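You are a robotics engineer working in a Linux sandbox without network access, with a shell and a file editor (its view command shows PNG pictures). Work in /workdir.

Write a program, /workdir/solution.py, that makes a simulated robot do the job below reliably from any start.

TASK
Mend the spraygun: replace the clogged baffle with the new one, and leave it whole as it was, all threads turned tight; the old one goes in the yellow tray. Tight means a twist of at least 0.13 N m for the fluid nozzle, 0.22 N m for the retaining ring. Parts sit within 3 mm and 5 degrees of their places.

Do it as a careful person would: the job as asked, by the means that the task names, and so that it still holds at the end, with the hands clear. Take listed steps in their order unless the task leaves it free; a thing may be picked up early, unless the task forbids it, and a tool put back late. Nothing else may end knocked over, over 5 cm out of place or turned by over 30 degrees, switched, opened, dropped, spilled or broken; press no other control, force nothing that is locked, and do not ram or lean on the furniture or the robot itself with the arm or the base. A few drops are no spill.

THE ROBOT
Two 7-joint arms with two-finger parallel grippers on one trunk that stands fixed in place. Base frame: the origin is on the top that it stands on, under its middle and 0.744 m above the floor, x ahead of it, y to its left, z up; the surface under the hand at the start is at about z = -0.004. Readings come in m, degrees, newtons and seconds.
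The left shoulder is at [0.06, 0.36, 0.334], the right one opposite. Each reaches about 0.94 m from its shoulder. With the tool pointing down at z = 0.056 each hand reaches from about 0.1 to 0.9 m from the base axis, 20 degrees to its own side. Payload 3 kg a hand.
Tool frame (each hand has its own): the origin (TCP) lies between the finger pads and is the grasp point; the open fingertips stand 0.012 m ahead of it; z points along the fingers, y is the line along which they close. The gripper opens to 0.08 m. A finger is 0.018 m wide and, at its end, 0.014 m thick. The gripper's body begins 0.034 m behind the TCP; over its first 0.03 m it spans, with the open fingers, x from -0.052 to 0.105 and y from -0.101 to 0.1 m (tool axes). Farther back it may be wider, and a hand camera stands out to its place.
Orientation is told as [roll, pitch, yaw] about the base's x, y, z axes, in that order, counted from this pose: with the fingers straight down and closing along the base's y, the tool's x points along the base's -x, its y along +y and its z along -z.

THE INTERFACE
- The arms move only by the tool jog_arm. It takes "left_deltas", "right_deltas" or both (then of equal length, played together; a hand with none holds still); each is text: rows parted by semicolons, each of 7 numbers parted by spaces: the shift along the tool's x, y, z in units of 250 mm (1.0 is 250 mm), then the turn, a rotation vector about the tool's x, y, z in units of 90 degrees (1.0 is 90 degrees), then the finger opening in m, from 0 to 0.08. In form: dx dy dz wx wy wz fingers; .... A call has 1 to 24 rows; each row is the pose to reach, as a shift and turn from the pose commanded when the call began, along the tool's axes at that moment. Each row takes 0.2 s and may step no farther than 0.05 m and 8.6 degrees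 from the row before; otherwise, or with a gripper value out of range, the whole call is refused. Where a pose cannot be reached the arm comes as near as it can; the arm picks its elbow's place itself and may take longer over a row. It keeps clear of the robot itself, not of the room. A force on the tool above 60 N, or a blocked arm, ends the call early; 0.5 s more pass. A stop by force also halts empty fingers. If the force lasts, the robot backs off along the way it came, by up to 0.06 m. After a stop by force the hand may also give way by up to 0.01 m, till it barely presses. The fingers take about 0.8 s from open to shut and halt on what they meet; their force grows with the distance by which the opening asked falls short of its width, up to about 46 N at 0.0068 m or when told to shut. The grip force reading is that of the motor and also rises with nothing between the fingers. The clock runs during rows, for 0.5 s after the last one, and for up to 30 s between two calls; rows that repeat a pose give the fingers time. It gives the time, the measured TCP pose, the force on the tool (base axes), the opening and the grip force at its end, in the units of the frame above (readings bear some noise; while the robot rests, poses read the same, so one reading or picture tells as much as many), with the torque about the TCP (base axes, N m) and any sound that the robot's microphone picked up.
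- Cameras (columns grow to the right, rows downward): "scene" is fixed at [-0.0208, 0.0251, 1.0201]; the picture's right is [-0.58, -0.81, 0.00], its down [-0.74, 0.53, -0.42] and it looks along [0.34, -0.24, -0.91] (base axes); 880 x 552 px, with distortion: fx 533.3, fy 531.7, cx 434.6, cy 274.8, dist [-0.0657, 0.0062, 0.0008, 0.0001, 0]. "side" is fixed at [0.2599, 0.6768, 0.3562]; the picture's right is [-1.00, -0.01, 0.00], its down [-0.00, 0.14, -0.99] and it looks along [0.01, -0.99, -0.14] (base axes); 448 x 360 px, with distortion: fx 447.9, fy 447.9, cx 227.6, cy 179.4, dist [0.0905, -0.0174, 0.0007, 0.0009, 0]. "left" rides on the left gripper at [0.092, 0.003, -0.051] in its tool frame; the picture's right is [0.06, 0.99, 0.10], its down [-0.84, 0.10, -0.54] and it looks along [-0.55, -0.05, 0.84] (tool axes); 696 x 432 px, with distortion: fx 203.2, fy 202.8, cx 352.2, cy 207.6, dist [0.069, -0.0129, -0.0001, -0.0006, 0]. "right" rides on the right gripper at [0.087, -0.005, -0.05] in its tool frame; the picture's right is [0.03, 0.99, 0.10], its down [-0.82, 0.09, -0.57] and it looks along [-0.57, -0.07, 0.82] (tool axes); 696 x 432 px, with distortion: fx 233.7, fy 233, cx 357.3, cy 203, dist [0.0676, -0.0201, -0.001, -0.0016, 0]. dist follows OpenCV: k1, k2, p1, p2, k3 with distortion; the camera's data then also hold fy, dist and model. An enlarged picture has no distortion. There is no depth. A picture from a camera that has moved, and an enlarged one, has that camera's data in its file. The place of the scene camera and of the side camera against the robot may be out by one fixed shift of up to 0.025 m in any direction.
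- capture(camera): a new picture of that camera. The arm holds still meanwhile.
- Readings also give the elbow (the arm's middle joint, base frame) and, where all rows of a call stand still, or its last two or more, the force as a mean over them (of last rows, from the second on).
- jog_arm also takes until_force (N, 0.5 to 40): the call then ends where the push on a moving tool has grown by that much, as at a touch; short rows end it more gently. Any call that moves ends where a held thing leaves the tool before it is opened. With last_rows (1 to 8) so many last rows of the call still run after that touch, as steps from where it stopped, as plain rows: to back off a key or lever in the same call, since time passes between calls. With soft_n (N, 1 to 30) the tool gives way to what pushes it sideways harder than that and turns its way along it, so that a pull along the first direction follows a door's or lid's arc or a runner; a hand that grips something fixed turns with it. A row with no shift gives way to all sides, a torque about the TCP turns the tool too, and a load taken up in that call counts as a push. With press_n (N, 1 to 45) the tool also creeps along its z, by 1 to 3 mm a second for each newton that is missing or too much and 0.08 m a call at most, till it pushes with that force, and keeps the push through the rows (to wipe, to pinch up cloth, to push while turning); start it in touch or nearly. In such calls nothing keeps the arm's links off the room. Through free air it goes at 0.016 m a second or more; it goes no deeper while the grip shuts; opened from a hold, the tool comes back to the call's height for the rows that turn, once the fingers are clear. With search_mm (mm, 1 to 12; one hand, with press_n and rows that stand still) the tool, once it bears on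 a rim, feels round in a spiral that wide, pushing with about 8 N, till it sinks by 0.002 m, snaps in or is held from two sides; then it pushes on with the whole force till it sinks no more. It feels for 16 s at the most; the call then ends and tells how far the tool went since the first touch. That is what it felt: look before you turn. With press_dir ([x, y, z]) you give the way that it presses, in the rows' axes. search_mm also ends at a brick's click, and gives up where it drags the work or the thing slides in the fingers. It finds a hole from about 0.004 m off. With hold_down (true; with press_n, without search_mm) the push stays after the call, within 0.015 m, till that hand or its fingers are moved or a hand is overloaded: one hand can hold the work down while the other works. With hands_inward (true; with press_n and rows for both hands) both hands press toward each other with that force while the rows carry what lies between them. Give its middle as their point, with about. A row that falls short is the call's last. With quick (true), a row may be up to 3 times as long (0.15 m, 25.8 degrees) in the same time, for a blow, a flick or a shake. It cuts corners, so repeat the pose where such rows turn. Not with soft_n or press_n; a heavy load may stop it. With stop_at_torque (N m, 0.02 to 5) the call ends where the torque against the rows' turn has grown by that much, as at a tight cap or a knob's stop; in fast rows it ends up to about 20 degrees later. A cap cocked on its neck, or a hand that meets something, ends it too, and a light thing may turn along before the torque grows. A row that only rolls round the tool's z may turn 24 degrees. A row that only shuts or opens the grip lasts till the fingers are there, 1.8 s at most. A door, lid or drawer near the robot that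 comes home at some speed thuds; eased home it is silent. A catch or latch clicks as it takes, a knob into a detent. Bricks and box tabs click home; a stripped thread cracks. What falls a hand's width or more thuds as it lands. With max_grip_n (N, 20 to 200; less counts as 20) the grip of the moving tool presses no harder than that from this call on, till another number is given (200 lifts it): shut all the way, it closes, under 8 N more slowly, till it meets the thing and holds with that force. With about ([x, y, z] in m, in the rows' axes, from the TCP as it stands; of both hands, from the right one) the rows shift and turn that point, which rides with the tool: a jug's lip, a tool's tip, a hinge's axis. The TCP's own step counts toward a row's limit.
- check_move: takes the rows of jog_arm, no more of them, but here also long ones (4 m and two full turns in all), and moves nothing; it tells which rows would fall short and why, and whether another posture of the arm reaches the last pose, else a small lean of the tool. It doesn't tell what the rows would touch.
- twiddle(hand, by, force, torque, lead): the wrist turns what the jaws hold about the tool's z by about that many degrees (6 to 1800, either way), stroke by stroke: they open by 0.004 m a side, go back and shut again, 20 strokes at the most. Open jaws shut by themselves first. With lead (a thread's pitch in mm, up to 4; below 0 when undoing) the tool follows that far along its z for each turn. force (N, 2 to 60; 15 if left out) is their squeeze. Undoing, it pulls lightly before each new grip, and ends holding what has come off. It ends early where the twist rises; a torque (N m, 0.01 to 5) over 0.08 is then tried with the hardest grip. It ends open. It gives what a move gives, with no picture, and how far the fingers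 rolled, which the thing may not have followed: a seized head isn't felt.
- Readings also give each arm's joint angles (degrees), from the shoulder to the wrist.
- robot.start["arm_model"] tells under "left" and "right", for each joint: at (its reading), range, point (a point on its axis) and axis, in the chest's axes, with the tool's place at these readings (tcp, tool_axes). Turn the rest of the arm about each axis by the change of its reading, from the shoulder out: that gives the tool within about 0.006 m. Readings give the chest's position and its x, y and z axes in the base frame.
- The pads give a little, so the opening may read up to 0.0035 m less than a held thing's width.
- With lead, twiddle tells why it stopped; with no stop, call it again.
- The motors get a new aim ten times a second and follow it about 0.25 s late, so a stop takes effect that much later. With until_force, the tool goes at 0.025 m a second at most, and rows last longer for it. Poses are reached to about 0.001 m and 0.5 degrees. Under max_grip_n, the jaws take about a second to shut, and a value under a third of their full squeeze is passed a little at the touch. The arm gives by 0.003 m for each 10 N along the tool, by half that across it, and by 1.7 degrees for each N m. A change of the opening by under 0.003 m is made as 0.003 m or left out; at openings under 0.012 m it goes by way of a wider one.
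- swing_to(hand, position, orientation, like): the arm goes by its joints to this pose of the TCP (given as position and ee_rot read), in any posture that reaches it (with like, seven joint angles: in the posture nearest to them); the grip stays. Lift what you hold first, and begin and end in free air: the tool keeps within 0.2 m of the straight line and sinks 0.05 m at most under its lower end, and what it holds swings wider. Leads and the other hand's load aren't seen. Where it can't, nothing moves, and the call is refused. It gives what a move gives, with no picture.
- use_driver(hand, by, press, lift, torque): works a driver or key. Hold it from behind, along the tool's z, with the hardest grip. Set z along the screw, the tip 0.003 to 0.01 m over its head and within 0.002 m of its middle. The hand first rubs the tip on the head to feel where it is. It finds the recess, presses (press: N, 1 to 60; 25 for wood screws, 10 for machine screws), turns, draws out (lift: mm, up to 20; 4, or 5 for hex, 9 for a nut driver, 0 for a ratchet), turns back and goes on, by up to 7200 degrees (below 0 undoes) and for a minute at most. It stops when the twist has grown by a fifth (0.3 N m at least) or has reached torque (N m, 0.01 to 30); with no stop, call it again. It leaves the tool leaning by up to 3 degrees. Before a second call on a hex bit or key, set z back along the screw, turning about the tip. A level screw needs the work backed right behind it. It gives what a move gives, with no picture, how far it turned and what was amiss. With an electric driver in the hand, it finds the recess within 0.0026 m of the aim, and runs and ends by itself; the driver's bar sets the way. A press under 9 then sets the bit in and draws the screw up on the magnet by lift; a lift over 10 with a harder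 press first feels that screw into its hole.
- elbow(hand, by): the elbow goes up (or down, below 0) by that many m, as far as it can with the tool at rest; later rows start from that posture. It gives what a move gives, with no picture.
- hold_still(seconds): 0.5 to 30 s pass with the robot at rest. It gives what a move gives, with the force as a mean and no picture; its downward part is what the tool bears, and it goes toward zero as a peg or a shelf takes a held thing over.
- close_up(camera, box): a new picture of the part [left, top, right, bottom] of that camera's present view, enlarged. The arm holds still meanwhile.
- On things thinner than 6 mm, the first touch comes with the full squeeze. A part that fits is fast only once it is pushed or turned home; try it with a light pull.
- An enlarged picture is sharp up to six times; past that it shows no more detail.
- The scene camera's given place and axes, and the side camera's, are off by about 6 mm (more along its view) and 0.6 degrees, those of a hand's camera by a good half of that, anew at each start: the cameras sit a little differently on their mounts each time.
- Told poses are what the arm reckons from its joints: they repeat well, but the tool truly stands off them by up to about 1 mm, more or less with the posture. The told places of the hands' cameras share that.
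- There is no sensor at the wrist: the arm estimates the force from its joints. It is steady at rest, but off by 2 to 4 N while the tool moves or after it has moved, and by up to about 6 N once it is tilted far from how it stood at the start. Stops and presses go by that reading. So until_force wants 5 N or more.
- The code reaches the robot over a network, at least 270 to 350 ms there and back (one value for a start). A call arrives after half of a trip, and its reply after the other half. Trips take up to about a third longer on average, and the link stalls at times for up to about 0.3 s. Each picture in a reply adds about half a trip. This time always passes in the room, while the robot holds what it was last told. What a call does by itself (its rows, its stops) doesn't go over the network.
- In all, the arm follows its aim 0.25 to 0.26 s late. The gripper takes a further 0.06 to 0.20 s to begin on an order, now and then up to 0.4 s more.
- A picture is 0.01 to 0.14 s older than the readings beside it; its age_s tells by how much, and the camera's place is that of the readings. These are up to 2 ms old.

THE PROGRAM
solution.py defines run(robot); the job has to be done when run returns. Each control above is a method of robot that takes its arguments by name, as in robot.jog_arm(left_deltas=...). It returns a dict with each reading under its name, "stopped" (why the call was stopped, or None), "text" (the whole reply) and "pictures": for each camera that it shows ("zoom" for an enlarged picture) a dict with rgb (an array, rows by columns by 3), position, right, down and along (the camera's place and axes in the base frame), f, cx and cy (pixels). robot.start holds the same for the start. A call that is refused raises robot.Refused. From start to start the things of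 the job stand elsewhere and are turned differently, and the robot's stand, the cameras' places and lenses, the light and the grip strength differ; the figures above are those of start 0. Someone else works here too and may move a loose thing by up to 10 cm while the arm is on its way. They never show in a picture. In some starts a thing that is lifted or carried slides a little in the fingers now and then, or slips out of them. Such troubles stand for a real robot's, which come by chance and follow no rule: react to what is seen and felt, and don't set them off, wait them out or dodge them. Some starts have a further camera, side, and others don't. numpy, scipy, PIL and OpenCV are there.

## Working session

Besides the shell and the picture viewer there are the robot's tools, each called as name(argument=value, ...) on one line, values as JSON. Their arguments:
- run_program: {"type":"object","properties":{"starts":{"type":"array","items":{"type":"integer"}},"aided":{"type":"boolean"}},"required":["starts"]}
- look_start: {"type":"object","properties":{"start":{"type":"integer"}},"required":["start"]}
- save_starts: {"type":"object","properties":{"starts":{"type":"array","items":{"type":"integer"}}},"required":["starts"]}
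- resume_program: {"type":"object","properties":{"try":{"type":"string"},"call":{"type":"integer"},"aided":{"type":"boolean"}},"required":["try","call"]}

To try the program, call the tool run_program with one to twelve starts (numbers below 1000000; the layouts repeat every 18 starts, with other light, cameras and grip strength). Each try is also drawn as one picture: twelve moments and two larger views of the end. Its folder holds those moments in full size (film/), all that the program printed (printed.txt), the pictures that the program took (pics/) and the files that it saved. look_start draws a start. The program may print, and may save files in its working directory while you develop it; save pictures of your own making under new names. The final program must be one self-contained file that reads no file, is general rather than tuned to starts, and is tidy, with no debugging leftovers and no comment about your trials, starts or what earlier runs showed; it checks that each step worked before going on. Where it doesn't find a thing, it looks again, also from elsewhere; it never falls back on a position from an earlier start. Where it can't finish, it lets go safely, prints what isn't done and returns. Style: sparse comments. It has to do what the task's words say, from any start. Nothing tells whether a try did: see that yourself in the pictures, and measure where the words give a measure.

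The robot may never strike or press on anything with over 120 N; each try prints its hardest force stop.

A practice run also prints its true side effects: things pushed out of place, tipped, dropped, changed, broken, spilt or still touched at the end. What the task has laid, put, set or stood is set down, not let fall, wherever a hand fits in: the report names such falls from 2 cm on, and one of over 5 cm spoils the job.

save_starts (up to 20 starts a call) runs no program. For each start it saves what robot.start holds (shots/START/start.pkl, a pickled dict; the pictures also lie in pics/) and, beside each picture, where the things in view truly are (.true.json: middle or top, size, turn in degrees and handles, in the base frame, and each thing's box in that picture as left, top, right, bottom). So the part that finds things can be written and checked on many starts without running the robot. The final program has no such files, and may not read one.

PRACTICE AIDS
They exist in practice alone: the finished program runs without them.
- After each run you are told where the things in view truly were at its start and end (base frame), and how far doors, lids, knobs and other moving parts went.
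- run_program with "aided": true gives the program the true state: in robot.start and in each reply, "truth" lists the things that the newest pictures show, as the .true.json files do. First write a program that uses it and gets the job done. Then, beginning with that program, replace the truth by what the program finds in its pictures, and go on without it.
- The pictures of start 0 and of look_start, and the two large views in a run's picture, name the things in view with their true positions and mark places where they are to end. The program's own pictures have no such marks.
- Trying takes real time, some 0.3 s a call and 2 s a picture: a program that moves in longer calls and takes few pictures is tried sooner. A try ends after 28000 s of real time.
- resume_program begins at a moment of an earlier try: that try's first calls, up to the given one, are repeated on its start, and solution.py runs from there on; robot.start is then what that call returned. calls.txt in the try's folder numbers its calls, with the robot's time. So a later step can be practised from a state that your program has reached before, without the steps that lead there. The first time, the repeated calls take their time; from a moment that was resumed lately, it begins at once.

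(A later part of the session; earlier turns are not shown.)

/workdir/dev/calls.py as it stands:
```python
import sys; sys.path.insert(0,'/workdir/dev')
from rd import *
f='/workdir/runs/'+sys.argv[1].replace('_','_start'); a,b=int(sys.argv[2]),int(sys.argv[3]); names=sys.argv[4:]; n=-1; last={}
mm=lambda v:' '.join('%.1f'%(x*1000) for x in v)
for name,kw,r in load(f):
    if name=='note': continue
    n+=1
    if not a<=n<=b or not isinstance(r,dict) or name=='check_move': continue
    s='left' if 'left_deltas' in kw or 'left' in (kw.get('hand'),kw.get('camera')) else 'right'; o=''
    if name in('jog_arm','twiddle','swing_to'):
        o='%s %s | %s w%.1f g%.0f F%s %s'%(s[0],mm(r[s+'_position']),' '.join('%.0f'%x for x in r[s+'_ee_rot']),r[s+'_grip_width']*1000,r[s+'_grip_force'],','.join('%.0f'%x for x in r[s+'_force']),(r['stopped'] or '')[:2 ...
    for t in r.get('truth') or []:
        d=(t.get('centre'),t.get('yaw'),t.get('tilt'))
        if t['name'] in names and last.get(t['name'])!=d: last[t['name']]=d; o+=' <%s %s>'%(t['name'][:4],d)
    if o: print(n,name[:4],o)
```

run_program(starts=[0,1,2,3,4,6,8,10,12,14,16,17], aided=true)

```text
start 0: the program ran to its end; ended at 1815 s after 863 calls; force stops 0; side effects: none; picture: runs/031_start0/film.png
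truly, at the start (base frame, m): baffle middle [0.107, -0.232, 0.002], turned -63.0 degrees; air cap middle [0.299, 0.026, 0.159], turned -87.0 degrees; retaining ring middle [0.299, 0.026, 0.138], turned -87.0 degrees; yellow tray top [0.174, -0.162, 0.0], turned 98.0 degrees; leaflet middle [0.584, -0.147, 0.135], turned -100.0 degrees
truly, at the end (base frame, m): baffle middle [0.299, 0.026, 0.139], turned -83.0 degrees; air cap middle [0.416, 0.094, 0.012], turned -102.0 degrees; fluid nozzle middle [0.368, 0.499, 0.006], turned -125.0 degrees; retaining ring middle [0.495, 0.221, 0.008], turned 142.0 degrees; clogged baffle middle [0.174, -0.16, 0.005], turned -117.0 degrees; yellow tray top [0.174, -0.162, 0.0], turned 98.0 degrees
done: find the gun
done: find the new baffle
done: take the retaining ring off
done: take the air cap off
the fluid nozzle slipped out of the fingers; trying again
done: take the fluid nozzle out
done: put the clogged baffle in the tray
done: fit the new baffle
the fluid nozzle slipped out of the fingers; trying again
the fluid nozzle slipped out of the fingers; trying again
the fluid nozzle was not found; trying again
the fluid nozzle was not found; trying again
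the fluid nozzle was not found; trying again
the fluid nozzle was not found; trying again
the fluid nozzle was not found; trying again
the fluid nozzle was not found; trying again
the fluid nozzle was not found; trying again
stopped: the fluid nozzle could not be brought to its place
not done: fit and tighten the fluid nozzle; fit the air cap; fit and tighten the retaining ring; see that the clogged baffle is in the tray

start 1: the program ran to its end; ended at 1035 s after 337 calls; force stops 0; side effects: none; picture: runs/031_start1/film.png
truly, at the start (base frame, m): baffle middle [0.157, -0.158, 0.006], turned 72.0 degrees; air cap middle [0.116, 0.044, 0.18], turned -51.0 degrees; retaining ring middle [0.116, 0.044, 0.156], turned -51.0 degrees; yellow tray top [0.305, -0.237, 0.004], turned -52.0 degrees; leaflet middle [0.497, 0.028, 0.134], turned -65.0 degrees
truly, at the end (base frame, m): baffle middle [0.116, 0.044, 0.157], turned 14.0 degrees; air cap middle [0.116, 0.044, 0.18], turned -52.0 degrees; fluid nozzle middle [0.116, 0.044, 0.169], turned -68.0 degrees; retaining ring middle [0.116, 0.044, 0.156], turned 155.0 degrees; clogged baffle middle [0.305, -0.234, 0.009], turned -36.0 degrees; yellow tray top [0.305, -0.237, 0.004], turned -52.0 degrees
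done: find the gun
done: find the new baffle
done: take the retaining ring off
the air cap slipped out of the fingers; trying again
done: take the air cap off
done: take the fluid nozzle out
done: put the clogged baffle in the tray
done: fit the new baffle
done: fit and tighten the fluid nozzle
done: fit the air cap
done: fit and tighten the retaining ring
done: see that the clogged baffle is in the tray

start 2: the program ran to its end; ended at 980 s after 354 calls; force stops 0; side effects: none; picture: runs/031_start2/film.png
truly, at the start (base frame, m): baffle middle [0.309, -0.017, -0.001], turned -147.0 degrees; air cap middle [0.266, -0.05, 0.157], turned -86.0 degrees; retaining ring middle [0.266, -0.05, 0.136], turned -86.0 degrees; yellow tray top [0.132, -0.123, -0.002], turned -18.0 degrees; leaflet middle [0.578, -0.272, 0.134], turned -75.0 degrees; cleaner tin middle [0.59, 0.316, 0.06], turned -50.0 degrees
truly, at the end (base frame, m): baffle middle [0.266, -0.05, 0.136], turned -82.0 degrees; air cap middle [0.266, -0.049, 0.157], turned 95.0 degrees; retaining ring middle [0.266, -0.05, 0.136], turned -129.0 degrees; clogged baffle middle [0.129, -0.12, 0.003], turned -71.0 degrees; yellow tray top [0.132, -0.123, -0.002], turned -18.0 degrees
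done: find the gun
done: find the new baffle
done: take the retaining ring off
the air cap slipped out of the fingers; trying again
done: take the air cap off
done: take the fluid nozzle out
done: put the clogged baffle in the tray
done: fit the new baffle
done: fit and tighten the fluid nozzle
no good grip was found on the air cap; trying again
done: fit the air cap
done: fit and tighten the retaining ring
done: see that the clogged baffle is in the tray

start 3: the program ran to its end; ended at 1619 s after 787 calls; force stops 0; side effects: gun ring on the floor; picture: runs/031_start3/film.png
truly, at the start (base frame, m): baffle middle [0.077, -0.154, 0.003], turned 100.0 degrees; air cap middle [0.258, 0.016, 0.162], turned -92.0 degrees; retaining ring middle [0.258, 0.016, 0.141], turned -92.0 degrees; yellow tray top [0.257, -0.326, 0.002], turned -84.0 degrees; leaflet middle [0.534, -0.023, 0.121], turned -106.0 degrees
truly, at the end (base frame, m): baffle middle [0.258, 0.016, 0.141], turned 177.0 degrees; air cap middle [0.258, 0.017, 0.162], turned -91.0 degrees; retaining ring middle [-3.159, -1.017, -0.722], turned -165.0 degrees; clogged baffle middle [0.253, -0.332, 0.007], turned -107.0 degrees; yellow tray top [0.257, -0.327, 0.002], turned -84.0 degrees; yellow tray middle [0.257, -0.327, 0.01], turned -84.0 degrees
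done: find the gun
done: find the new baffle
done: take the retaining ring off
the air cap slipped out of the fingers; trying again
done: take the air cap off
the fluid nozzle slipped out of the fingers; trying again
done: take the fluid nozzle out
done: put the clogged baffle in the tray
the new baffle slipped out of the fingers; trying again
done: fit the new baffle
done: fit and tighten the fluid nozzle
the air cap has been moved; trying again
done: fit the air cap
the retaining ring slipped out of the fingers; trying again
the retaining ring was not found; trying again
the retaining ring was not found; trying again
the retaining ring was not found; trying again
the retaining ring was not found; trying again
the retaining ring was not found; trying again
the retaining ring was not found; trying again
the retaining ring was not found; trying again
the retaining ring was not found; trying again
the retaining ring was not found; trying again
stopped: the retaining ring could not be brought to its place
not done: fit and tighten the retaining ring; see that the clogged baffle is in the tray

start 4: the program ran to its end; ended at 1203 s after 443 calls; force stops 0; side effects: none; picture: runs/031_start4/film.png
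truly, at the start (base frame, m): baffle middle [0.345, -0.158, -0.004], turned 55.0 degrees; air cap middle [0.192, -0.081, 0.163], turned -50.0 degrees; retaining ring middle [0.192, -0.081, 0.141], turned -50.0 degrees; yellow tray top [0.463, -0.295, -0.006], turned -40.0 degrees; leaflet middle [0.486, 0.066, 0.129], turned -44.0 degrees
truly, at the end (base frame, m): baffle middle [0.192, -0.08, 0.142], turned 38.0 degrees; air cap middle [0.193, -0.08, 0.163], turned -50.0 degrees; fluid nozzle middle [0.192, -0.081, 0.153], turned 89.0 degrees; retaining ring middle [0.192, -0.081, 0.141], turned -105.0 degrees; clogged baffle middle [0.458, -0.295, -0.001], turned -51.0 degrees; yellow tray top [0.463, -0.295, -0.006], turned -40.0 degrees; cleaner tin middle [0.219, 0.492, 0.057], turned -43.0 degrees
done: find the gun
done: find the new baffle
done: take the retaining ring off
done: take the air cap off
done: take the fluid nozzle out
done: put the clogged baffle in the tray
the new baffle slipped out of the fingers; trying again
done: fit the new baffle
the fluid nozzle slipped out of the fingers; trying again
the fluid nozzle slipped out of the fingers; trying again
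done: fit and tighten the fluid nozzle
done: fit the air cap
done: fit and tighten the retaining ring
done: see that the clogged baffle is in the tray

start 6: the program ran to its end; ended at 1729 s after 368 calls; force stops 0; side effects: none; picture: runs/031_start6/film.png
truly, at the start (base frame, m): baffle middle [0.217, -0.031, -0.003], turned 50.0 degrees; air cap middle [0.161, -0.031, 0.17], turned 130.0 degrees; retaining ring middle [0.161, -0.031, 0.147], turned 130.0 degrees; yellow tray top [0.156, 0.22, -0.004], turned -50.0 degrees
truly, at the end (base frame, m): baffle middle [0.213, -0.106, -0.003], turned 48.0 degrees; air cap middle [0.341, -0.074, 0.008], turned 145.0 degrees; fluid nozzle middle [0.161, -0.031, 0.163], turned -5.0 degrees; retaining ring middle [0.309, 0.021, 0.005], turned 144.0 degrees; clogged baffle middle [0.161, -0.031, 0.148], turned 130.0 degrees; yellow tray top [0.156, 0.22, -0.004], turned -50.0 degrees
done: find the gun
done: find the new baffle
done: take the retaining ring off
done: take the air cap off
the new baffle has been moved; trying again
the fluid nozzle slipped out of the fingers; trying again
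the fluid nozzle did not come off its thread; trying again
stopped: the fluid nozzle could not be brought to its place
not done: take the fluid nozzle out; put the clogged baffle in the tray; fit the new baffle; fit and tighten the fluid nozzle; fit the air cap; fit and tighten the retaining ring; see that the clogged baffle is in the tray

start 8: the program ran to its end; ended at 1015 s after 366 calls; force stops 0; side effects: none; picture: runs/031_start8/film.png
truly, at the start (base frame, m): baffle middle [0.289, -0.394, -0.002], turned -169.0 degrees; air cap middle [0.291, -0.095, 0.17], turned -90.0 degrees; retaining ring middle [0.291, -0.095, 0.147], turned -90.0 degrees; yellow tray top [0.114, -0.161, -0.004], turned 5.0 degrees; leaflet middle [0.477, -0.216, 0.123], turned -84.0 degrees
truly, at the end (base frame, m): baffle middle [0.29, -0.095, 0.147], turned -41.0 degrees; air cap middle [0.291, -0.095, 0.17], turned -90.0 degrees; retaining ring middle [0.291, -0.095, 0.147], turned 88.0 degrees; clogged baffle middle [0.118, -0.159, 0.002], turned -120.0 degrees; yellow tray top [0.114, -0.162, -0.004], turned 5.0 degrees
done: find the gun
done: find the new baffle
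the retaining ring slipped out of the fingers; trying again
done: take the retaining ring off
the air cap slipped out of the fingers; trying again
done: take the air cap off
done: take the fluid nozzle out
done: put the clogged baffle in the tray
the fingers did not close on the new baffle; trying again
the new baffle slipped out of the fingers; trying again
done: fit the new baffle
done: fit and tighten the fluid nozzle
done: fit the air cap
done: fit and tighten the retaining ring
done: see that the clogged baffle is in the tray

start 10: the program ran to its end; ended at 911 s after 269 calls; force stops 0; side effects: gun nozzle was dropped, not set down; picture: runs/031_start10/film.png
truly, at the start (base frame, m): baffle middle [0.179, -0.077, -0.002], turned -51.0 degrees; air cap middle [0.078, -0.092, 0.16], turned 85.0 degrees; retaining ring middle [0.078, -0.092, 0.138], turned 85.0 degrees; yellow tray top [0.184, 0.132, -0.004], turned -58.0 degrees
truly, at the end (base frame, m): baffle middle [0.078, -0.092, 0.139], turned 122.0 degrees; air cap middle [0.321, -0.12, 0.008], turned 67.0 degrees; fluid nozzle middle [0.066, -0.122, 0.004], turned -35.0 degrees; retaining ring middle [0.257, -0.04, 0.005], turned -145.0 degrees; clogged baffle middle [0.188, 0.132, 0.002], turned 168.0 degrees; yellow tray top [0.184, 0.132, -0.004], turned -58.0 degrees
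done: find the gun
done: find the new baffle
done: take the retaining ring off
done: take the air cap off
the fluid nozzle slipped out of the fingers; trying again
done: take the fluid nozzle out
done: put the clogged baffle in the tray
done: fit the new baffle
no good grip was found on the fluid nozzle; trying again
no good grip was found on the fluid nozzle; trying again
no good grip was found on the fluid nozzle; trying again
no good grip was found on the fluid nozzle; trying again
no good grip was found on the fluid nozzle; trying again
no good grip was found on the fluid nozzle; trying again
no good grip was found on the fluid nozzle; trying again
no good grip was found on the fluid nozzle; trying again
no good grip was found on the fluid nozzle; trying again
stopped: the fluid nozzle could not be brought to its place
not done: fit and tighten the fluid nozzle; fit the air cap; fit and tighten the retaining ring; see that the clogged baffle is in the tray

start 12: the program ran to its end; ended at 1924 s after 949 calls; force stops 0; side effects: none; picture: runs/031_start12/film.png
truly, at the start (base frame, m): baffle middle [0.31, -0.06, 0.003], turned -169.0 degrees; air cap middle [0.136, -0.025, 0.169], turned -50.0 degrees; retaining ring middle [0.136, -0.025, 0.147], turned -50.0 degrees; yellow tray top [0.038, -0.165, 0.001], turned -99.0 degrees; leaflet middle [0.412, 0.073, 0.137], turned -53.0 degrees
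truly, at the end (base frame, m): baffle middle [0.136, -0.025, 0.147], turned -168.0 degrees; air cap middle [0.22, 0.042, 0.014], turned -51.0 degrees; fluid nozzle middle [0.232, -0.098, 0.013], turned 135.0 degrees; retaining ring middle [0.347, -0.229, 0.01], turned 141.0 degrees; clogged baffle middle [0.031, -0.17, 0.007], turned 67.0 degrees; yellow tray top [0.038, -0.165, 0.001], turned -99.0 degrees
done: find the gun
done: find the new baffle
done: take the retaining ring off
done: take the air cap off
the fluid nozzle slipped out of the fingers; trying again
done: take the fluid nozzle out
done: put the clogged baffle in the tray
done: fit the new baffle
the fluid nozzle slipped out of the fingers; trying again
the fluid nozzle slipped out of the fingers; trying again
the fluid nozzle was not found; trying again
the fluid nozzle was not found; trying again
the fluid nozzle was not found; trying again
the fluid nozzle was not found; trying again
the fluid nozzle was not found; trying again
the fluid nozzle was not found; trying again
the fluid nozzle was not found; trying again
the fluid nozzle was not found; trying again
stopped: the fluid nozzle could not be brought to its place
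not done: fit and tighten the fluid nozzle; fit the air cap; fit and tighten the retaining ring; see that the clogged baffle is in the tray

start 14: the program ran to its end; ended at 2638 s after 709 calls; force stops 0; side effects: none; picture: runs/031_start14/film.png
truly, at the start (base frame, m): baffle middle [0.148, -0.007, -0.001], turned 147.0 degrees; air cap middle [0.256, 0.022, 0.177], turned -89.0 degrees; retaining ring middle [0.256, 0.022, 0.154], turned -89.0 degrees; yellow tray top [0.241, -0.318, -0.003], turned -81.0 degrees; leaflet middle [0.529, -0.019, 0.126], turned -103.0 degrees
truly, at the end (base frame, m): air cap middle [0.257, 0.022, 0.177], turned -89.0 degrees; retaining ring middle [0.256, 0.022, 0.154], turned 59.0 degrees; clogged baffle middle [0.237, -0.29, 0.003], turned -122.0 degrees; yellow tray top [0.242, -0.318, -0.003], turned -81.0 degrees
done: find the gun
done: find the new baffle
the retaining ring did not come off its thread; trying again
the retaining ring did not come off its thread; trying again
the retaining ring did not come off its thread; trying again
the retaining ring did not come off its thread; trying again
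the retaining ring did not come off its thread; trying again
the retaining ring did not come off its thread; trying again
the retaining ring did not come off its thread; trying again
the retaining ring did not come off its thread; trying again
done: take the retaining ring off
done: take the air cap off
REFUSED jog_arm the rows must be a list of 1 to 24 entries
the rows must be a list of 1 to 24 entries; trying again
done: take the fluid nozzle out
the clogged baffle slipped out of the fingers; trying again
done: put the clogged baffle in the tray
done: fit the new baffle
done: fit and tighten the fluid nozzle
the air cap slipped out of the fingers; trying again
done: fit the air cap
done: fit and tighten the retaining ring
done: see that the clogged baffle is in the tray

start 16: the program ran to its end; ended at 983 s after 285 calls; force stops 0; side effects: gun ring was dropped, not set down; picture: runs/031_start16/film.png
truly, at the start (base frame, m): baffle middle [0.178, -0.064, 0.0], turned -133.0 degrees; air cap middle [0.283, -0.008, 0.166], turned -93.0 degrees; retaining ring middle [0.283, -0.008, 0.144], turned -93.0 degrees; yellow tray top [0.22, -0.302, -0.001], turned -125.0 degrees; leaflet middle [0.505, -0.289, 0.117], turned -90.0 degrees; yellow tray middle [0.22, -0.302, 0.007], turned -125.0 degrees
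truly, at the end (base frame, m): baffle middle [0.004, 0.059, 0.0], turned 160.0 degrees; air cap middle [0.448, 0.044, 0.011], turned -80.0 degrees; fluid nozzle middle [0.401, 0.148, 0.016], turned -142.0 degrees; retaining ring middle [0.358, 0.013, 0.007], turned -160.0 degrees; clogged baffle middle [0.235, -0.281, 0.004], turned -108.0 degrees; yellow tray top [0.22, -0.303, -0.001], turned -125.0 degrees
done: find the gun
done: find the new baffle
the retaining ring slipped out of the fingers; trying again
the retaining ring slipped out of the fingers; trying again
done: take the retaining ring off
done: take the air cap off
done: take the fluid nozzle out
done: put the clogged baffle in the tray
the new baffle slipped out of the fingers; trying again
no good grip was found on the new baffle; trying again
no good grip was found on the new baffle; trying again
no good grip was found on the new baffle; trying again
no good grip was found on the new baffle; trying again
no good grip was found on the new baffle; trying again
no good grip was found on the new baffle; trying again
no good grip was found on the new baffle; trying again
no good grip was found on the new baffle; trying again
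stopped: the new baffle could not be brought to its place
not done: fit the new baffle; fit and tighten the fluid nozzle; fit the air cap; fit and tighten the retaining ring; see that the clogged baffle is in the tray

start 17: the program ran to its end; ended at 1237 s after 447 calls; force stops 0; side effects: gun baffle old was dropped, not set down; gun nozzle was turned back after it was tightened; picture: runs/031_start17/film.png
truly, at the start (base frame, m): baffle middle [0.174, -0.092, -0.001], turned 37.0 degrees; air cap middle [0.245, -0.012, 0.161], turned -87.0 degrees; retaining ring middle [0.245, -0.012, 0.14], turned -87.0 degrees; yellow tray top [0.305, -0.28, -0.003], turned -103.0 degrees; leaflet middle [0.544, -0.104, 0.118], turned -99.0 degrees; yellow tray middle [0.305, -0.28, 0.005], turned -103.0 degrees
truly, at the end (base frame, m): 
done: find the gun
done: find the new baffle
done: take the retaining ring off
the air cap slipped out of the fingers; trying again
done: take the air cap off
done: take the fluid nozzle out
the clogged baffle slipped out of the fingers; trying again
done: put the clogged baffle in the tray
the new baffle slipped out of the fingers; trying again
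done: fit the new baffle
done: fit and tighten the fluid nozzle
the air cap did not go into its place; trying again
the air cap did not go into its place; trying again
the air cap did not go into its place; trying again
the air cap did not go into its place; trying again
the air cap did not go into its place; trying again
the air cap did not go into its place; trying again
the air cap did not go into its place; trying again
the air cap did not go into its place; trying again
the air cap did not go into its place; trying again
the air cap did not go into its place; trying again
stopped: the air cap could not be brought to its place
not done: fit the air cap; fit and tighten the retaining ring; see that the clogged baffle is in the tray
the air cap did not go into its place; trying again
the air cap did not go into its place; trying again
```

```bash
cd /workdir; grep -n "twiddle\|##\|reach_for" runs/031_start14/debug.txt | head -24 | cut -c1-190; grep -B4 "rows must" runs/031_start14/debug.txt | cut -c1-190 | head -8
```

```text
17:[61] ## done: find the gun
21:[70] ## done: find the new baffle
23:[77] reach_for retaining ring right 0 0.0 [256.5  22.1 165.7 105.    0. ] [ 50.9 -13.8  11.9 146.9   4.1  46.8 -45.4]
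25:[82] twiddle right {'by': -1800, 'force': 60, 'lead': -1.25} (681.0, '') [256.1  22.1 167.8] w 67.0
26:[83] twiddle right {'by': -1800, 'force': 60, 'lead': -1.25} (566.0, 'it turns too hard, or the strokes slip, at about 1.90 N m') [256.2  22.2 169.5] w 66.7
27:[84] twiddle right {'by': -1800, 'force': 60, 'lead': -1.25} (14.0, 'it turns too hard, or the strokes slip, at about 1.65 N m') [256.1  22.3 169.3] w 66.2
28:[87] twiddle right {'by': -1800, 'force': 60, 'lead': -1.25} (7.0, 'it turns too hard, or the strokes slip, at about 2.10 N m') [256.4  21.5 168.6] w 66.0
29:[90] twiddle right {'by': -1800, 'force': 60, 'lead': -1.25} (7.0, 'it turns too hard, or the strokes slip, at about 1.47 N m') [256.4  21.2 168.7] w 65.9
30:[93] twiddle right {'by': -1800, 'force': 60, 'lead': -1.25} (12.0, 'it turns too hard, or the strokes slip, at about 2.17 N m') [257.   20.6 168.5] w 66.4
31:[96] twiddle right {'by': -1800, 'force': 60, 'lead': -1.25} (7.0, 'it turns too hard, or the strokes slip, at about 1.83 N m') [255.6  22.3 168.6] w 65.9
32:[99] twiddle right {'by': -1800, 'force': 60, 'lead': -1.25} (12.0, 'it turns too hard, or the strokes slip, at about 2.06 N m') [256.   21.3 168.5] w 66.5
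33:[102] twiddle right {'by': -1800, 'force': 60, 'lead': -1.25} (7.0, 'it turns too hard, or the strokes slip, at about 1.89 N m') [256.3  21.5 168.3] w 65.9
34:[105] twiddle right {'by': -1800, 'force': 60, 'lead': -1.25} (12.0, 'it turns too hard, or the strokes slip, at about 2.11 N m') [256.6  20.4 168.5] w 66.2
35:[107] ## the retaining ring did not come off its thread; trying again
37:[114] reach_for retaining ring right 0 0.0 [256.2  22.1 170.9 105.    0. ] [ 37.3 -15.6  25.7 146.7   8.8  47.5 -48.8]
39:[119] twiddle right {'by': -1800, 'force': 60, 'lead': -1.25} (12.0, 'it turns too hard, or the strokes slip, at about 2.05 N m') [256.5  21.2 170.8] w 66.6
40:[122] twiddle right {'by': -1800, 'force': 60, 'lead': -1.25} (6.0, 'it turns too hard, or the strokes slip, at about 1.95 N m') [256.3  22.2 170.2] w 65.9
41:[125] twiddle right {'by': -1800, 'force': 60, 'lead': -1.25} (12.0, 'it turns too hard, or the strokes slip, at about 2.02 N m') [256.2  22.1 169.9] w 66.6
42:[128] twiddle right {'by': -1800, 'force': 60, 'lead': -1.25} (6.0, 'it turns too hard, or the strokes slip, at about 2.00 N m') [256.7  22.1 169.5] w 66.0
43:[131] twiddle right {'by': -1800, 'force': 60, 'lead': -1.25} (12.0, 'it turns too hard, or the strokes slip, at about 2.06 N m') [256.4  21.7 169.2] w 66.5
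44:[134] twiddle right {'by': -1800, 'force': 60, 'lead': -1.25} (12.0, 'it turns too hard, or the strokes slip, at about 2.11 N m') [256.5  21.4 168.7] w 65.8
45:[137] twiddle right {'by': -1800, 'force': 60, 'lead': -1.25} (6.0, 'it turns too hard, or the strokes slip, at about 2.05 N m') [256.   23.  168.2] w 66.0
46:[140] twiddle right {'by': -1800, 'force': 60, 'lead': -1.25} (12.0, 'it turns too hard, or the strokes slip, at about 2.17 N m') [256.8  20.7 168.5] w 66.5
47:[143] twiddle right {'by': -1800, 'force': 60, 'lead': -1.25} (7.0, 'it turns too hard, or the strokes slip, at about 1.72 N m') [255.8  22.7 168.5] w 65.9
[479] twiddle right {'by': -1800, 'force': 60, 'lead': -1.0} (860.0, '') [256.2  22.3 178.5] w 29.2
[480] twiddle right {'by': -1800, 'force': 60, 'lead': -1.0} (360.0, 'it has come off its thread and is still held') [255.9  21.3 183.8] w 18.1
[482] look_in_hand nozzle sup 0.55 o [-0.3 -0.  25.3] d [-0.2 -0.  -0.2] lean 0.2 yaw -74.9 s 1.140 rng 0.10 n 21 t 0.3
[482] look_in_hand => o [-0.1 -0.  25.1] lean 0.3
[484] ## REFUSED jog_arm the rows must be a list of 1 to 24 entries
[484] ## the rows must be a list of 1 to 24 entries; trying again
```

```bash
cd /workdir; awk '/done: fit the new/,0' runs/031_start17/debug.txt | head -48 | cut -c1-180
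```

```text
[233] ## done: fit the new baffle
[236] sight_loose nozzle sup 0.58 o [345.9 155.1  -0.4] d [-0.2 -0.5  0.1] lean 0.1 yaw -0.3 s 1.046 rng 0.15 n 73 t 0.7
[240] reach_for fluid nozzle left 4 0.0 [345.8 155.   23.9 -90.    0. ] [104.6   2.8 -66.4 164.4   9.7  14.6 -61. ]
[241] sight_loose nozzle sup 0.59 o [346.  155.   -0.4] d [-0.1 -0.6  0.2] lean 0.2 yaw -0.4 s 1.046 rng 0.15 n 73 t 0.7
[246] shut left w 16.9 34.4 [346.2 155.2  24.5]
[248] look_in_hand nozzle sup 0.59 o [ 0.3 -0.1 24.6] d [ 0.4 -0.1 -0.3] lean 0.0 yaw 75.0 s 1.046 rng 0.11 n 21 t 0.3
[248] look_in_hand => o [-0.1 -0.2 24.9] lean -0.1
[250] carry OnGun 0 [ 245.5  -11.9  165.7 -105.    -0.1]
[251] look_in_hand nozzle sup 0.53 o [ 0.7  0.1 24.6] d [ 0.9  0.3 -0.3] lean 0.1 yaw 75.0 s 1.046 rng 0.11 n 21 t 0.3
[251] look_in_hand => o [-0.1 -0.  25.3] lean -0.2
[255] feel left TOUCH [ 0.2 -0.2  6.7] [ 0.1 -0.4  3.1]
[255] lower OnGun True off [ 0.2 -0.2  0.9] [ 245.4  -11.9  166.1 -105.    -0.2]
[258] sight_on_gun nozzle sup 0.54 o [245.3 -12.  141.2] d [ 0.  -0.   3.2] lean 0.2 yaw 93.0 s 1.046 rng 0.15 n 10 t 0.3
[260] reach_for fluid nozzle left 0 0.0 [ 245.4  -12.1  165.5 -105.     0. ] [103.8 -18.5 -41.4 150.6 -17.4  44.5 -28.4]
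[261] sight_on_gun nozzle sup 0.54 o [245.4 -12.1 140.8] d [ 0.1 -0.   2.9] lean 0.3 yaw 92.8 s 1.046 rng 0.15 n 10 t 0.3
[265] twiddle left {'torque': 0.2, 'by': 900, 'force': 25, 'lead': 1.0} (900.0, '') [245.7 -11.9 162.2] w 28.1
[266] twiddle left {'torque': 0.2, 'by': 180, 'force': 25, 'lead': 1.0} (180.0, '') [245.3 -12.4 160.9] w 28.1
[267] twiddle left {'torque': 0.2, 'by': 240, 'force': 45, 'lead': 0.2} (89.0, 'the twist at the wrist rose to the torque asked for') [245.9 -11.5 160.5] w 27.8
[268] twiddle left {'torque': 0.2, 'by': 60, 'force': 45, 'lead': 0.2} (0.0, 'the twist at the wrist rose to the torque asked for') [245.8 -11.6 160.5] w 26.8
[271] sight_on_gun nozzle sup 0.40 o [245.3 -11.9 138.1] d [0.  0.1 0.1] lean 0.4 yaw 93.0 s 1.046 rng 0.16 n 10 t 0.3
[271] ## done: fit and tighten the fluid nozzle
[274] sight_loose cap sup 0.74 o [298.9  15.1  -6.6] d [0.  0.2 0.5] lean 0.3 yaw 86.3 s 1.046 rng 0.20 n 216 t 2.7
[277] reach_for air cap left 45 0.0 [ 300.1   15.    12.7 -180.   -26. ] [  78.1   21.9  -29.8  135.    39.1   51.9 -163.2]
[278] sight_loose cap sup 0.69 o [298.3  16.1  -6. ] d [-0.5  1.1  1. ] lean 0.6 yaw 86.3 s 1.046 rng 0.14 n 216 t 2.8
[283] shut left w 25.0 33.9 [299.2  16.   12.9]
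[285] look_in_hand cap sup 0.28 o [ 7.1 12.  15.3] d [-0.2 12.  -2.1] lean -43.5 yaw -84.3 s 1.046 rng 0.11 n 21 t 0.7
[285] look_in_hand => o [ 7.4  0.  17.5] lean -26.5
[287] carry OnGun 38 [ 246.5  -11.9  166.  -173.4  -26.5]
[288] look_in_hand cap sup 0.26 o [ 8.5  4.8 12.8] d [ 1.1  4.8 -4.7] lean -37.1 yaw -84.5 s 1.046 rng 0.10 n 21 t 0.7
[288] look_in_hand => o [ 7.4  0.  17.5] lean -26.5
[292] feel left TOUCH [ 0.  -0.5 22.8] [-0.7 -1.9  2.4]
[294] feel left TOUCH [ 0.1 -0.  22.9] [ 1.5 -0.7  1.7]
[296] feel left TOUCH [ 0.2 -0.3 22.9] [1.4 0.9 2.3]
[298] lower OnGun False off [-0.5  1.5 17.6] [ 246.5  -11.9  166.  -173.4  -26.5]
[299] ## the air cap did not go into its place; trying again
[300] look_in_hand cap sup 0.29 o [11.9  6.7 10.1] d [ 4.5  6.7 -7.4] lean -39.9 yaw -86.5 s 1.046 rng 0.10 n 21 t 0.7
[300] look_in_hand => o [ 7.4  0.  17.5] lean -26.5
[302] carry OnGun 118 [ 246.5  -11.9  166.  -173.4  -26.5]
[303] look_in_hand cap sup 0.29 o [ 2.9 -1.6 19.1] d [-4.5 -1.6  1.6] lean -31.0 yaw -84.3 s 1.046 rng 0.11 n 21 t 0.7
[303] look_in_hand => o [ 7.4  0.  17.5] lean -26.5
[307] feel left TOUCH [ 0.   0.1 23.2] [0.3 1.  1.8]
[309] feel left TOUCH [ 0.   0.3 23.1] [-1.1 -1.1  2.2]
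[311] feel left TOUCH [ 0.  -0.1 23.3] [-1.4 -0.2  2.3]
[313] lower OnGun False off [-0.4  1.1 17.8] [ 246.5  -11.9  166.  -173.4  -26.5]
[314] ## the air cap did not go into its place; trying again
[315] look_in_hand cap sup 0.27 o [10.4  3.6  9.5] d [ 3.   3.6 -7.9] lean -36.4 yaw -84.6 s 1.046 rng 0.10 n 21 t 0.7
[315] look_in_hand => o [ 7.4  0.  17.5] lean -26.5
[317] carry OnTable 236 [ 361.8   41.2   11.9 -120.   -26.5]
```

```bash
cd /workdir; python3 dev/calls.py 031_14 81 93 "retaining ring" "air cap" | cut -c1-230; grep -n "twiddle\|sight_on_gun ring" runs/031_start14/debug.txt | awk 'NR>10' | grep -v "too hard" | cut -c1-170 | head -24; grep -l "too hard" runs/*/debug.txt
```

```text
81 jog_ r 255.8 22.2 166.3 | -0 0 105 w57.0 g0 F0,2,-0  <air  ([0.256, 0.022, 0.177], -89.0, 0)> <reta ([0.256, 0.022, 0.154], -89.0, 0)>
82 twid r 256.1 22.1 167.8 | -1 0 -114 w67.0 g0 F0,1,0  <reta ([0.256, 0.022, 0.157], -127.0, 0)>
83 twid r 256.2 22.2 169.5 | 1 0 90 w66.7 g0 F0,2,-3 it turns too hard, or  <reta ([0.256, 0.022, 0.158], 51.0, 0)>
84 twid r 256.1 22.3 169.3 | 0 0 107 w66.2 g0 F0,1,-1 it turns too hard, or 
85 jog_ r 256.1 22.3 169.3 | 0 0 107 w57.4 g0 F0,1,-1 
86 jog_ r 256.7 22.2 168.9 | 0 -0 105 w57.4 g0 F0,1,-3 
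87 twid r 256.4 21.5 168.6 | 0 -0 116 w66.0 g0 F0,1,-3 it turns too hard, or  <reta ([0.256, 0.022, 0.158], 53.0, 0)>
88 jog_ r 256.4 21.5 168.5 | 0 -0 116 w57.0 g0 F-0,1,-3 
89 jog_ r 256.2 22.3 168.2 | 0 -0 105 w57.0 g0 F1,2,-1 
90 twid r 256.4 21.2 168.7 | 0 -0 115 w65.9 g0 F0,0,-3 it turns too hard, or  <reta ([0.256, 0.022, 0.158], 55.0, 0)>
91 jog_ r 256.4 21.2 168.6 | 0 -0 115 w56.9 g0 F0,0,-3 
92 jog_ r 256.3 22.2 168.4 | 0 -0 105 w56.9 g0 F-0,0,-2 
93 twid r 257.0 20.6 168.5 | 0 -0 118 w66.4 g0 F-1,1,-1 it turns too hard, or  <reta ([0.256, 0.022, 0.158], 52.0, 0)>
36:[110] sight_on_gun ring sup 0.66 o [256.3  22.  146.3] d [ 0.1 -0.2  5.1] lean 0.4 yaw 89.8 s 1.140 rng 0.14 n 10 t 0.5
38:[115] sight_on_gun ring sup 0.67 o [256.3  22.  146.3] d [ 0.2 -0.2  5. ] lean 0.2 yaw 89.4 s 1.140 rng 0.17 n 10 t 0.5
50:[151] sight_on_gun ring sup 0.66 o [256.3  22.  146.2] d [ 0.1 -0.2  5. ] lean 0.4 yaw 89.7 s 1.140 rng 0.14 n 10 t 0.6
52:[156] sight_on_gun ring sup 0.67 o [256.3  22.  146.4] d [ 0.1 -0.2  5.2] lean 0.2 yaw 89.4 s 1.140 rng 0.17 n 10 t 0.6
64:[194] sight_on_gun ring sup 0.67 o [256.2  21.9 146.1] d [ 0.  -0.3  4.9] lean 0.3 yaw 89.2 s 1.140 rng 0.15 n 10 t 0.5
66:[199] sight_on_gun ring sup 0.66 o [256.1  21.9 146. ] d [-0.1 -0.3  4.8] lean 0.2 yaw 89.1 s 1.140 rng 0.17 n 10 t 0.5
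78:[236] sight_on_gun ring sup 0.65 o [256.1  21.9 146. ] d [-0.1 -0.3  4.8] lean 0.3 yaw 89.5 s 1.140 rng 0.14 n 10 t 0.6
80:[241] sight_on_gun ring sup 0.68 o [256.1  22.  146.5] d [-0.1 -0.2  5.3] lean 0.2 yaw 89.7 s 1.140 rng 0.17 n 10 t 0.6
92:[277] sight_on_gun ring sup 0.67 o [256.   21.9 146.2] d [-0.2 -0.3  5. ] lean 0.4 yaw 89.6 s 1.140 rng 0.14 n 10 t 0.5
94:[282] sight_on_gun ring sup 0.68 o [256.2  22.  146.5] d [ 0.  -0.2  5.3] lean 0.2 yaw 89.7 s 1.140 rng 0.17 n 10 t 0.5
106:[318] sight_on_gun ring sup 0.66 o [256.1  21.9 146.2] d [-0.1 -0.3  5. ] lean 0.4 yaw 89.9 s 1.140 rng 0.14 n 10 t 0.5
108:[323] sight_on_gun ring sup 0.67 o [256.4  22.  146.4] d [ 0.2 -0.2  5.2] lean 0.1 yaw 89.1 s 1.140 rng 0.17 n 10 t 0.5
120:[359] sight_on_gun ring sup 0.65 o [256.1  21.9 146.2] d [-0.1 -0.3  5. ] lean 0.4 yaw 89.7 s 1.140 rng 0.14 n 10 t 0.6
122:[364] sight_on_gun ring sup 0.67 o [256.3  22.  146.3] d [ 0.1 -0.2  5.1] lean 0.1 yaw 89.3 s 1.140 rng 0.17 n 10 t 0.5
134:[400] sight_on_gun ring sup 0.67 o [256.4  22.  146.4] d [ 0.2 -0.2  5.1] lean 0.5 yaw 90.4 s 1.140 rng 0.14 n 10 t 0.6
136:[405] sight_on_gun ring sup 0.67 o [256.3  22.  146.5] d [ 0.1 -0.2  5.3] lean 0.2 yaw 89.4 s 1.140 rng 0.17 n 10 t 0.6
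143:[427] twiddle right {'by': -1800, 'force': 60, 'lead': -1.25} (140.0, 'it has come off its thread and is still held') [256.2  22.2 173.5] w 43.6
169:[479] twiddle right {'by': -1800, 'force': 60, 'lead': -1.0} (860.0, '') [256.2  22.3 178.5] w 29.2
170:[480] twiddle right {'by': -1800, 'force': 60, 'lead': -1.0} (360.0, 'it has come off its thread and is still held') [255.9  21.3 183.8] w 18.1
236:[603] twiddle left {'torque': 0.2, 'by': 900, 'force': 25, 'lead': 1.0} (900.0, '') [255.9  22.4 178.2] w 29.8
237:[604] twiddle left {'torque': 0.2, 'by': 190, 'force': 25, 'lead': 1.0} (190.0, '') [255.9  22.5 177.9] w 29.8
238:[605] twiddle left {'torque': 0.2, 'by': 240, 'force': 45, 'lead': 0.2} (31.0, 'the twist at the wrist rose to the torque asked for') [255.8  22.  177.5] w 29.6
239:[606] twiddle left {'torque': 0.2, 'by': 60, 'force': 45, 'lead': 0.2} (1.0, 'the twist at the wrist rose to the torque asked for') [255.8  21.7 177.5] w 29.6
274:[686] sight_on_gun ring sup 0.66 o [256.3  22.  146.4] d [ 0.1 -0.2  5.2] lean 0.3 yaw 89.2 s 1.140 rng 0.17 n 10 t 0.6
runs/031_start14/debug.txt
runs/031_start16/debug.txt
runs/031_start17/debug.txt
```

```bash
cd /workdir; ls runs/031_start14/fit | sed -n 14,22p | tr '\n' ' '; cat dev/mont.py; python3 dev/mont.py pics/m.jpg 4 400 runs/031_start14/fit/0078* runs/031_start14/fit/011[0-9]* runs/031_start17/fit/0278* runs/031_start17/fit/028[58]* runs/031_start17/fit/030[03]*
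```

```text
0070_baffle_loose.jpg 0073_ring_gun.jpg 0078_ring_gun.jpg 0110_ring_gun.jpg 0115_ring_gun.jpg 0151_ring_gun.jpg 0156_ring_gun.jpg 0194_ring_gun.jpg 0199_ring_gun.jpg import cv2,sys,numpy as np
# usage: mont.py out cols width files...
out=sys.argv[1]; cols=int(sys.argv[2]); w=int(sys.argv[3]); fs=sys.argv[4:]
ims=[]
for f in fs:
    im=cv2.imread(f); h=int(im.shape[0]*w/im.shape[1]); im=cv2.resize(im,(w,h),interpolation=cv2.INTER_AREA)
    cv2.putText(im,'/'.join(f.replace('/pics','').split('/')[-2:])[:-4],(3,12),0,0.4,(0,0,255),1); ims.append(im)
H=max(i.shape[0] for i in ims)
ims=[np.pad(i,((0,H-i.shape[0]),(0,0),(0,0))) for i in ims]
while len(ims)%cols: ims.append(np.zeros_like(ims[0]))
cv2.imwrite(out,np.vstack([np.hstack(ims[i:i+cols]) for i in range(0,len(ims),cols)]))
```

View /workdir/pics/m.jpg

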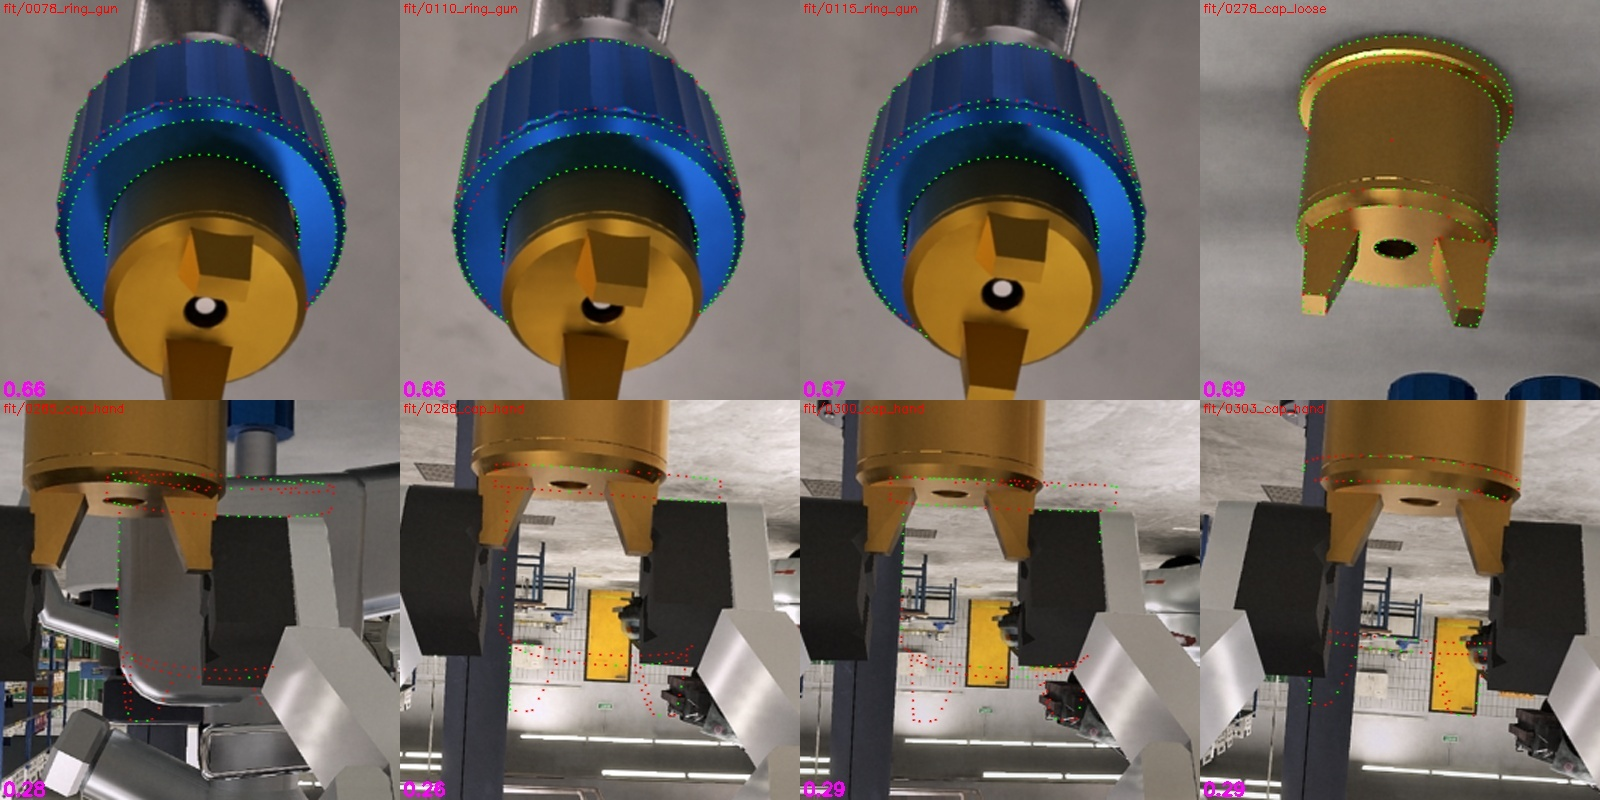

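```bash
cd /workdir; grep -B2 -A2 "too hard" runs/031_start1[67]/debug.txt | grep twiddle | cut -c16-200 | head -14; python3 dev/calls.py 031_14 418 428 "retaining ring" | cut -c1-200;  python3 dev/calls.py 031_17 278 285 "air cap" | cut -c1-200
```

```text
6/debug.txt:[97] twiddle left {'by': -1800, 'force': 60, 'lead': -1.25} (95.0, 'it turns too hard, or the strokes slip, at about 1.24 N m') [282.5  -9.  161.8] w 60.5
6/debug.txt:[100] twiddle left {'by': -1800, 'force': 60, 'lead': -1.25} (89.0, 'it turns too hard, or the strokes slip, at about 1.22 N m') [282.2  -8.1 161.5] w 61.1
6/debug.txt:[103] twiddle left {'by': -1800, 'force': 60, 'lead': -1.25} (89.0, 'it turns too hard, or the strokes slip, at about 1.27 N m') [282.7  -8.3 160.7] w 61.1
6/debug.txt:[106] twiddle left {'by': -1800, 'force': 60, 'lead': -1.25} (89.0, 'it turns too hard, or the strokes slip, at about 1.22 N m') [282.7  -8.4 160.3] w 61.1
6/debug.txt:[109] twiddle left {'by': -1800, 'force': 60, 'lead': -1.25} (89.0, 'it turns too hard, or the strokes slip, at about 1.22 N m') [282.5  -8.5 160.3] w 61.1
6/debug.txt:[112] twiddle left {'by': -1800, 'force': 60, 'lead': -1.25} (34.0, 'it turns too hard, or the strokes slip, at about 1.21 N m') [282.3  -8.9 160. ] w 61.4
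6/debug.txt:[115] twiddle left {'by': -1800, 'force': 60, 'lead': -1.25} (88.0, 'it turns too hard, or the strokes slip, at about 1.26 N m') [282.6  -8.4 159.4] w 61.4
6/debug.txt:[118] twiddle left {'by': -1800, 'force': 60, 'lead': -1.25} (88.0, 'it turns too hard, or the strokes slip, at about 1.21 N m') [282.7  -8.2 159. ] w 61.4
6/debug.txt-[121] twiddle left {'by': -1800, 'force': 60, 'lead': -1.25} (261.0, 'it has come off its thread and is still held') [283.3  -8.  164.3] w 40.6
7/debug.txt-[82] twiddle left {'by': -1800, 'force': 60, 'lead': -1.25} (861.0, '') [245.5 -12.  154.8] w 61.1
7/debug.txt:[83] twiddle left {'by': -1800, 'force': 60, 'lead': -1.25} (364.0, 'it turns too hard, or the strokes slip, at about 1.25 N m') [245.4 -12.2 156.4] w 61.6
7/debug.txt:[86] twiddle left {'by': -1800, 'force': 60, 'lead': -1.25} (33.0, 'it turns too hard, or the strokes slip, at about 1.31 N m') [245.2 -12.3 155.9] w 60.1
7/debug.txt:[89] twiddle left {'by': -1800, 'force': 60, 'lead': -1.25} (7.0, 'it turns too hard, or the strokes slip, at about 1.12 N m') [245.2 -12.5 155.4] w 60.3
7/debug.txt:[92] twiddle left {'by': -1800, 'force': 60, 'lead': -1.25} (33.0, 'it turns too hard, or the strokes slip, at about 1.28 N m') [245.3 -12.  154.9] w 61.1
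418 twid r 256.1 22.0 169.2 | 0 0 116 w65.9 g0 F-1,3,-0 it turns too hard, or  <reta ([0.256, 0.022, 0.158], 54.0, 0)>
419 jog_ r 256.3 21.8 169.0 | 0 0 116 w56.9 g0 F-1,2,-0 
420 jog_ r 255.9 22.2 168.9 | -0 0 105 w56.9 g0 F-0,0,1 
421 twid r 255.4 22.5 168.5 | 0 0 119 w66.5 g0 F-1,2,0 it turns too hard, or  <reta ([0.256, 0.022, 0.158], 52.0, 0)>
422 jog_ r 255.4 22.5 168.4 | 0 0 119 w56.5 g0 F-1,2,-0 
423 jog_ r 256.1 22.7 168.2 | 0 0 105 w56.5 g0 F-0,2,-1 
424 twid r 256.4 21.0 168.3 | 0 0 121 w65.8 g0 F1,-0,1 it turns too hard, or 
425 jog_ r 256.4 21.0 168.2 | 0 0 121 w56.8 g0 F1,-0,1 
426 jog_ r 256.1 21.8 168.0 | 0 0 105 w56.8 g0 F1,1,0 
427 twid r 256.2 22.2 173.5 | 0 0 -115 w43.6 g61 F0,2,-1 it has come off its th <reta ([0.256, 0.022, 0.164], -168.0, 0)>
428 jog_ r 256.4 22.2 258.1 | 0 0 -115 w43.6 g61 F1,-1,-3  <reta ([0.257, 0.022, 0.248], -168.0, 0)>
279 jog_ l 321.6 14.5 73.3 | 0 -26 180 w39.0 g0 F0,0,1 
280 jog_ l 321.3 15.4 74.4 | 0 -26 180 w39.0 g0 F0,0,1 
281 jog_ l 299.7 16.2 29.3 | 0 -26 180 w39.0 g0 F1,2,4 
282 jog_ l 299.3 16.1 12.9 | 0 -26 180 w39.0 g0 F1,0,3 
283 jog_ l 299.2 16.0 12.9 | 0 -26 180 w25.0 g34 F1,0,3 
284 jog_ l 321.7 16.4 74.3 | 0 -26 180 w21.6 g34 F0,-0,-1 
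```

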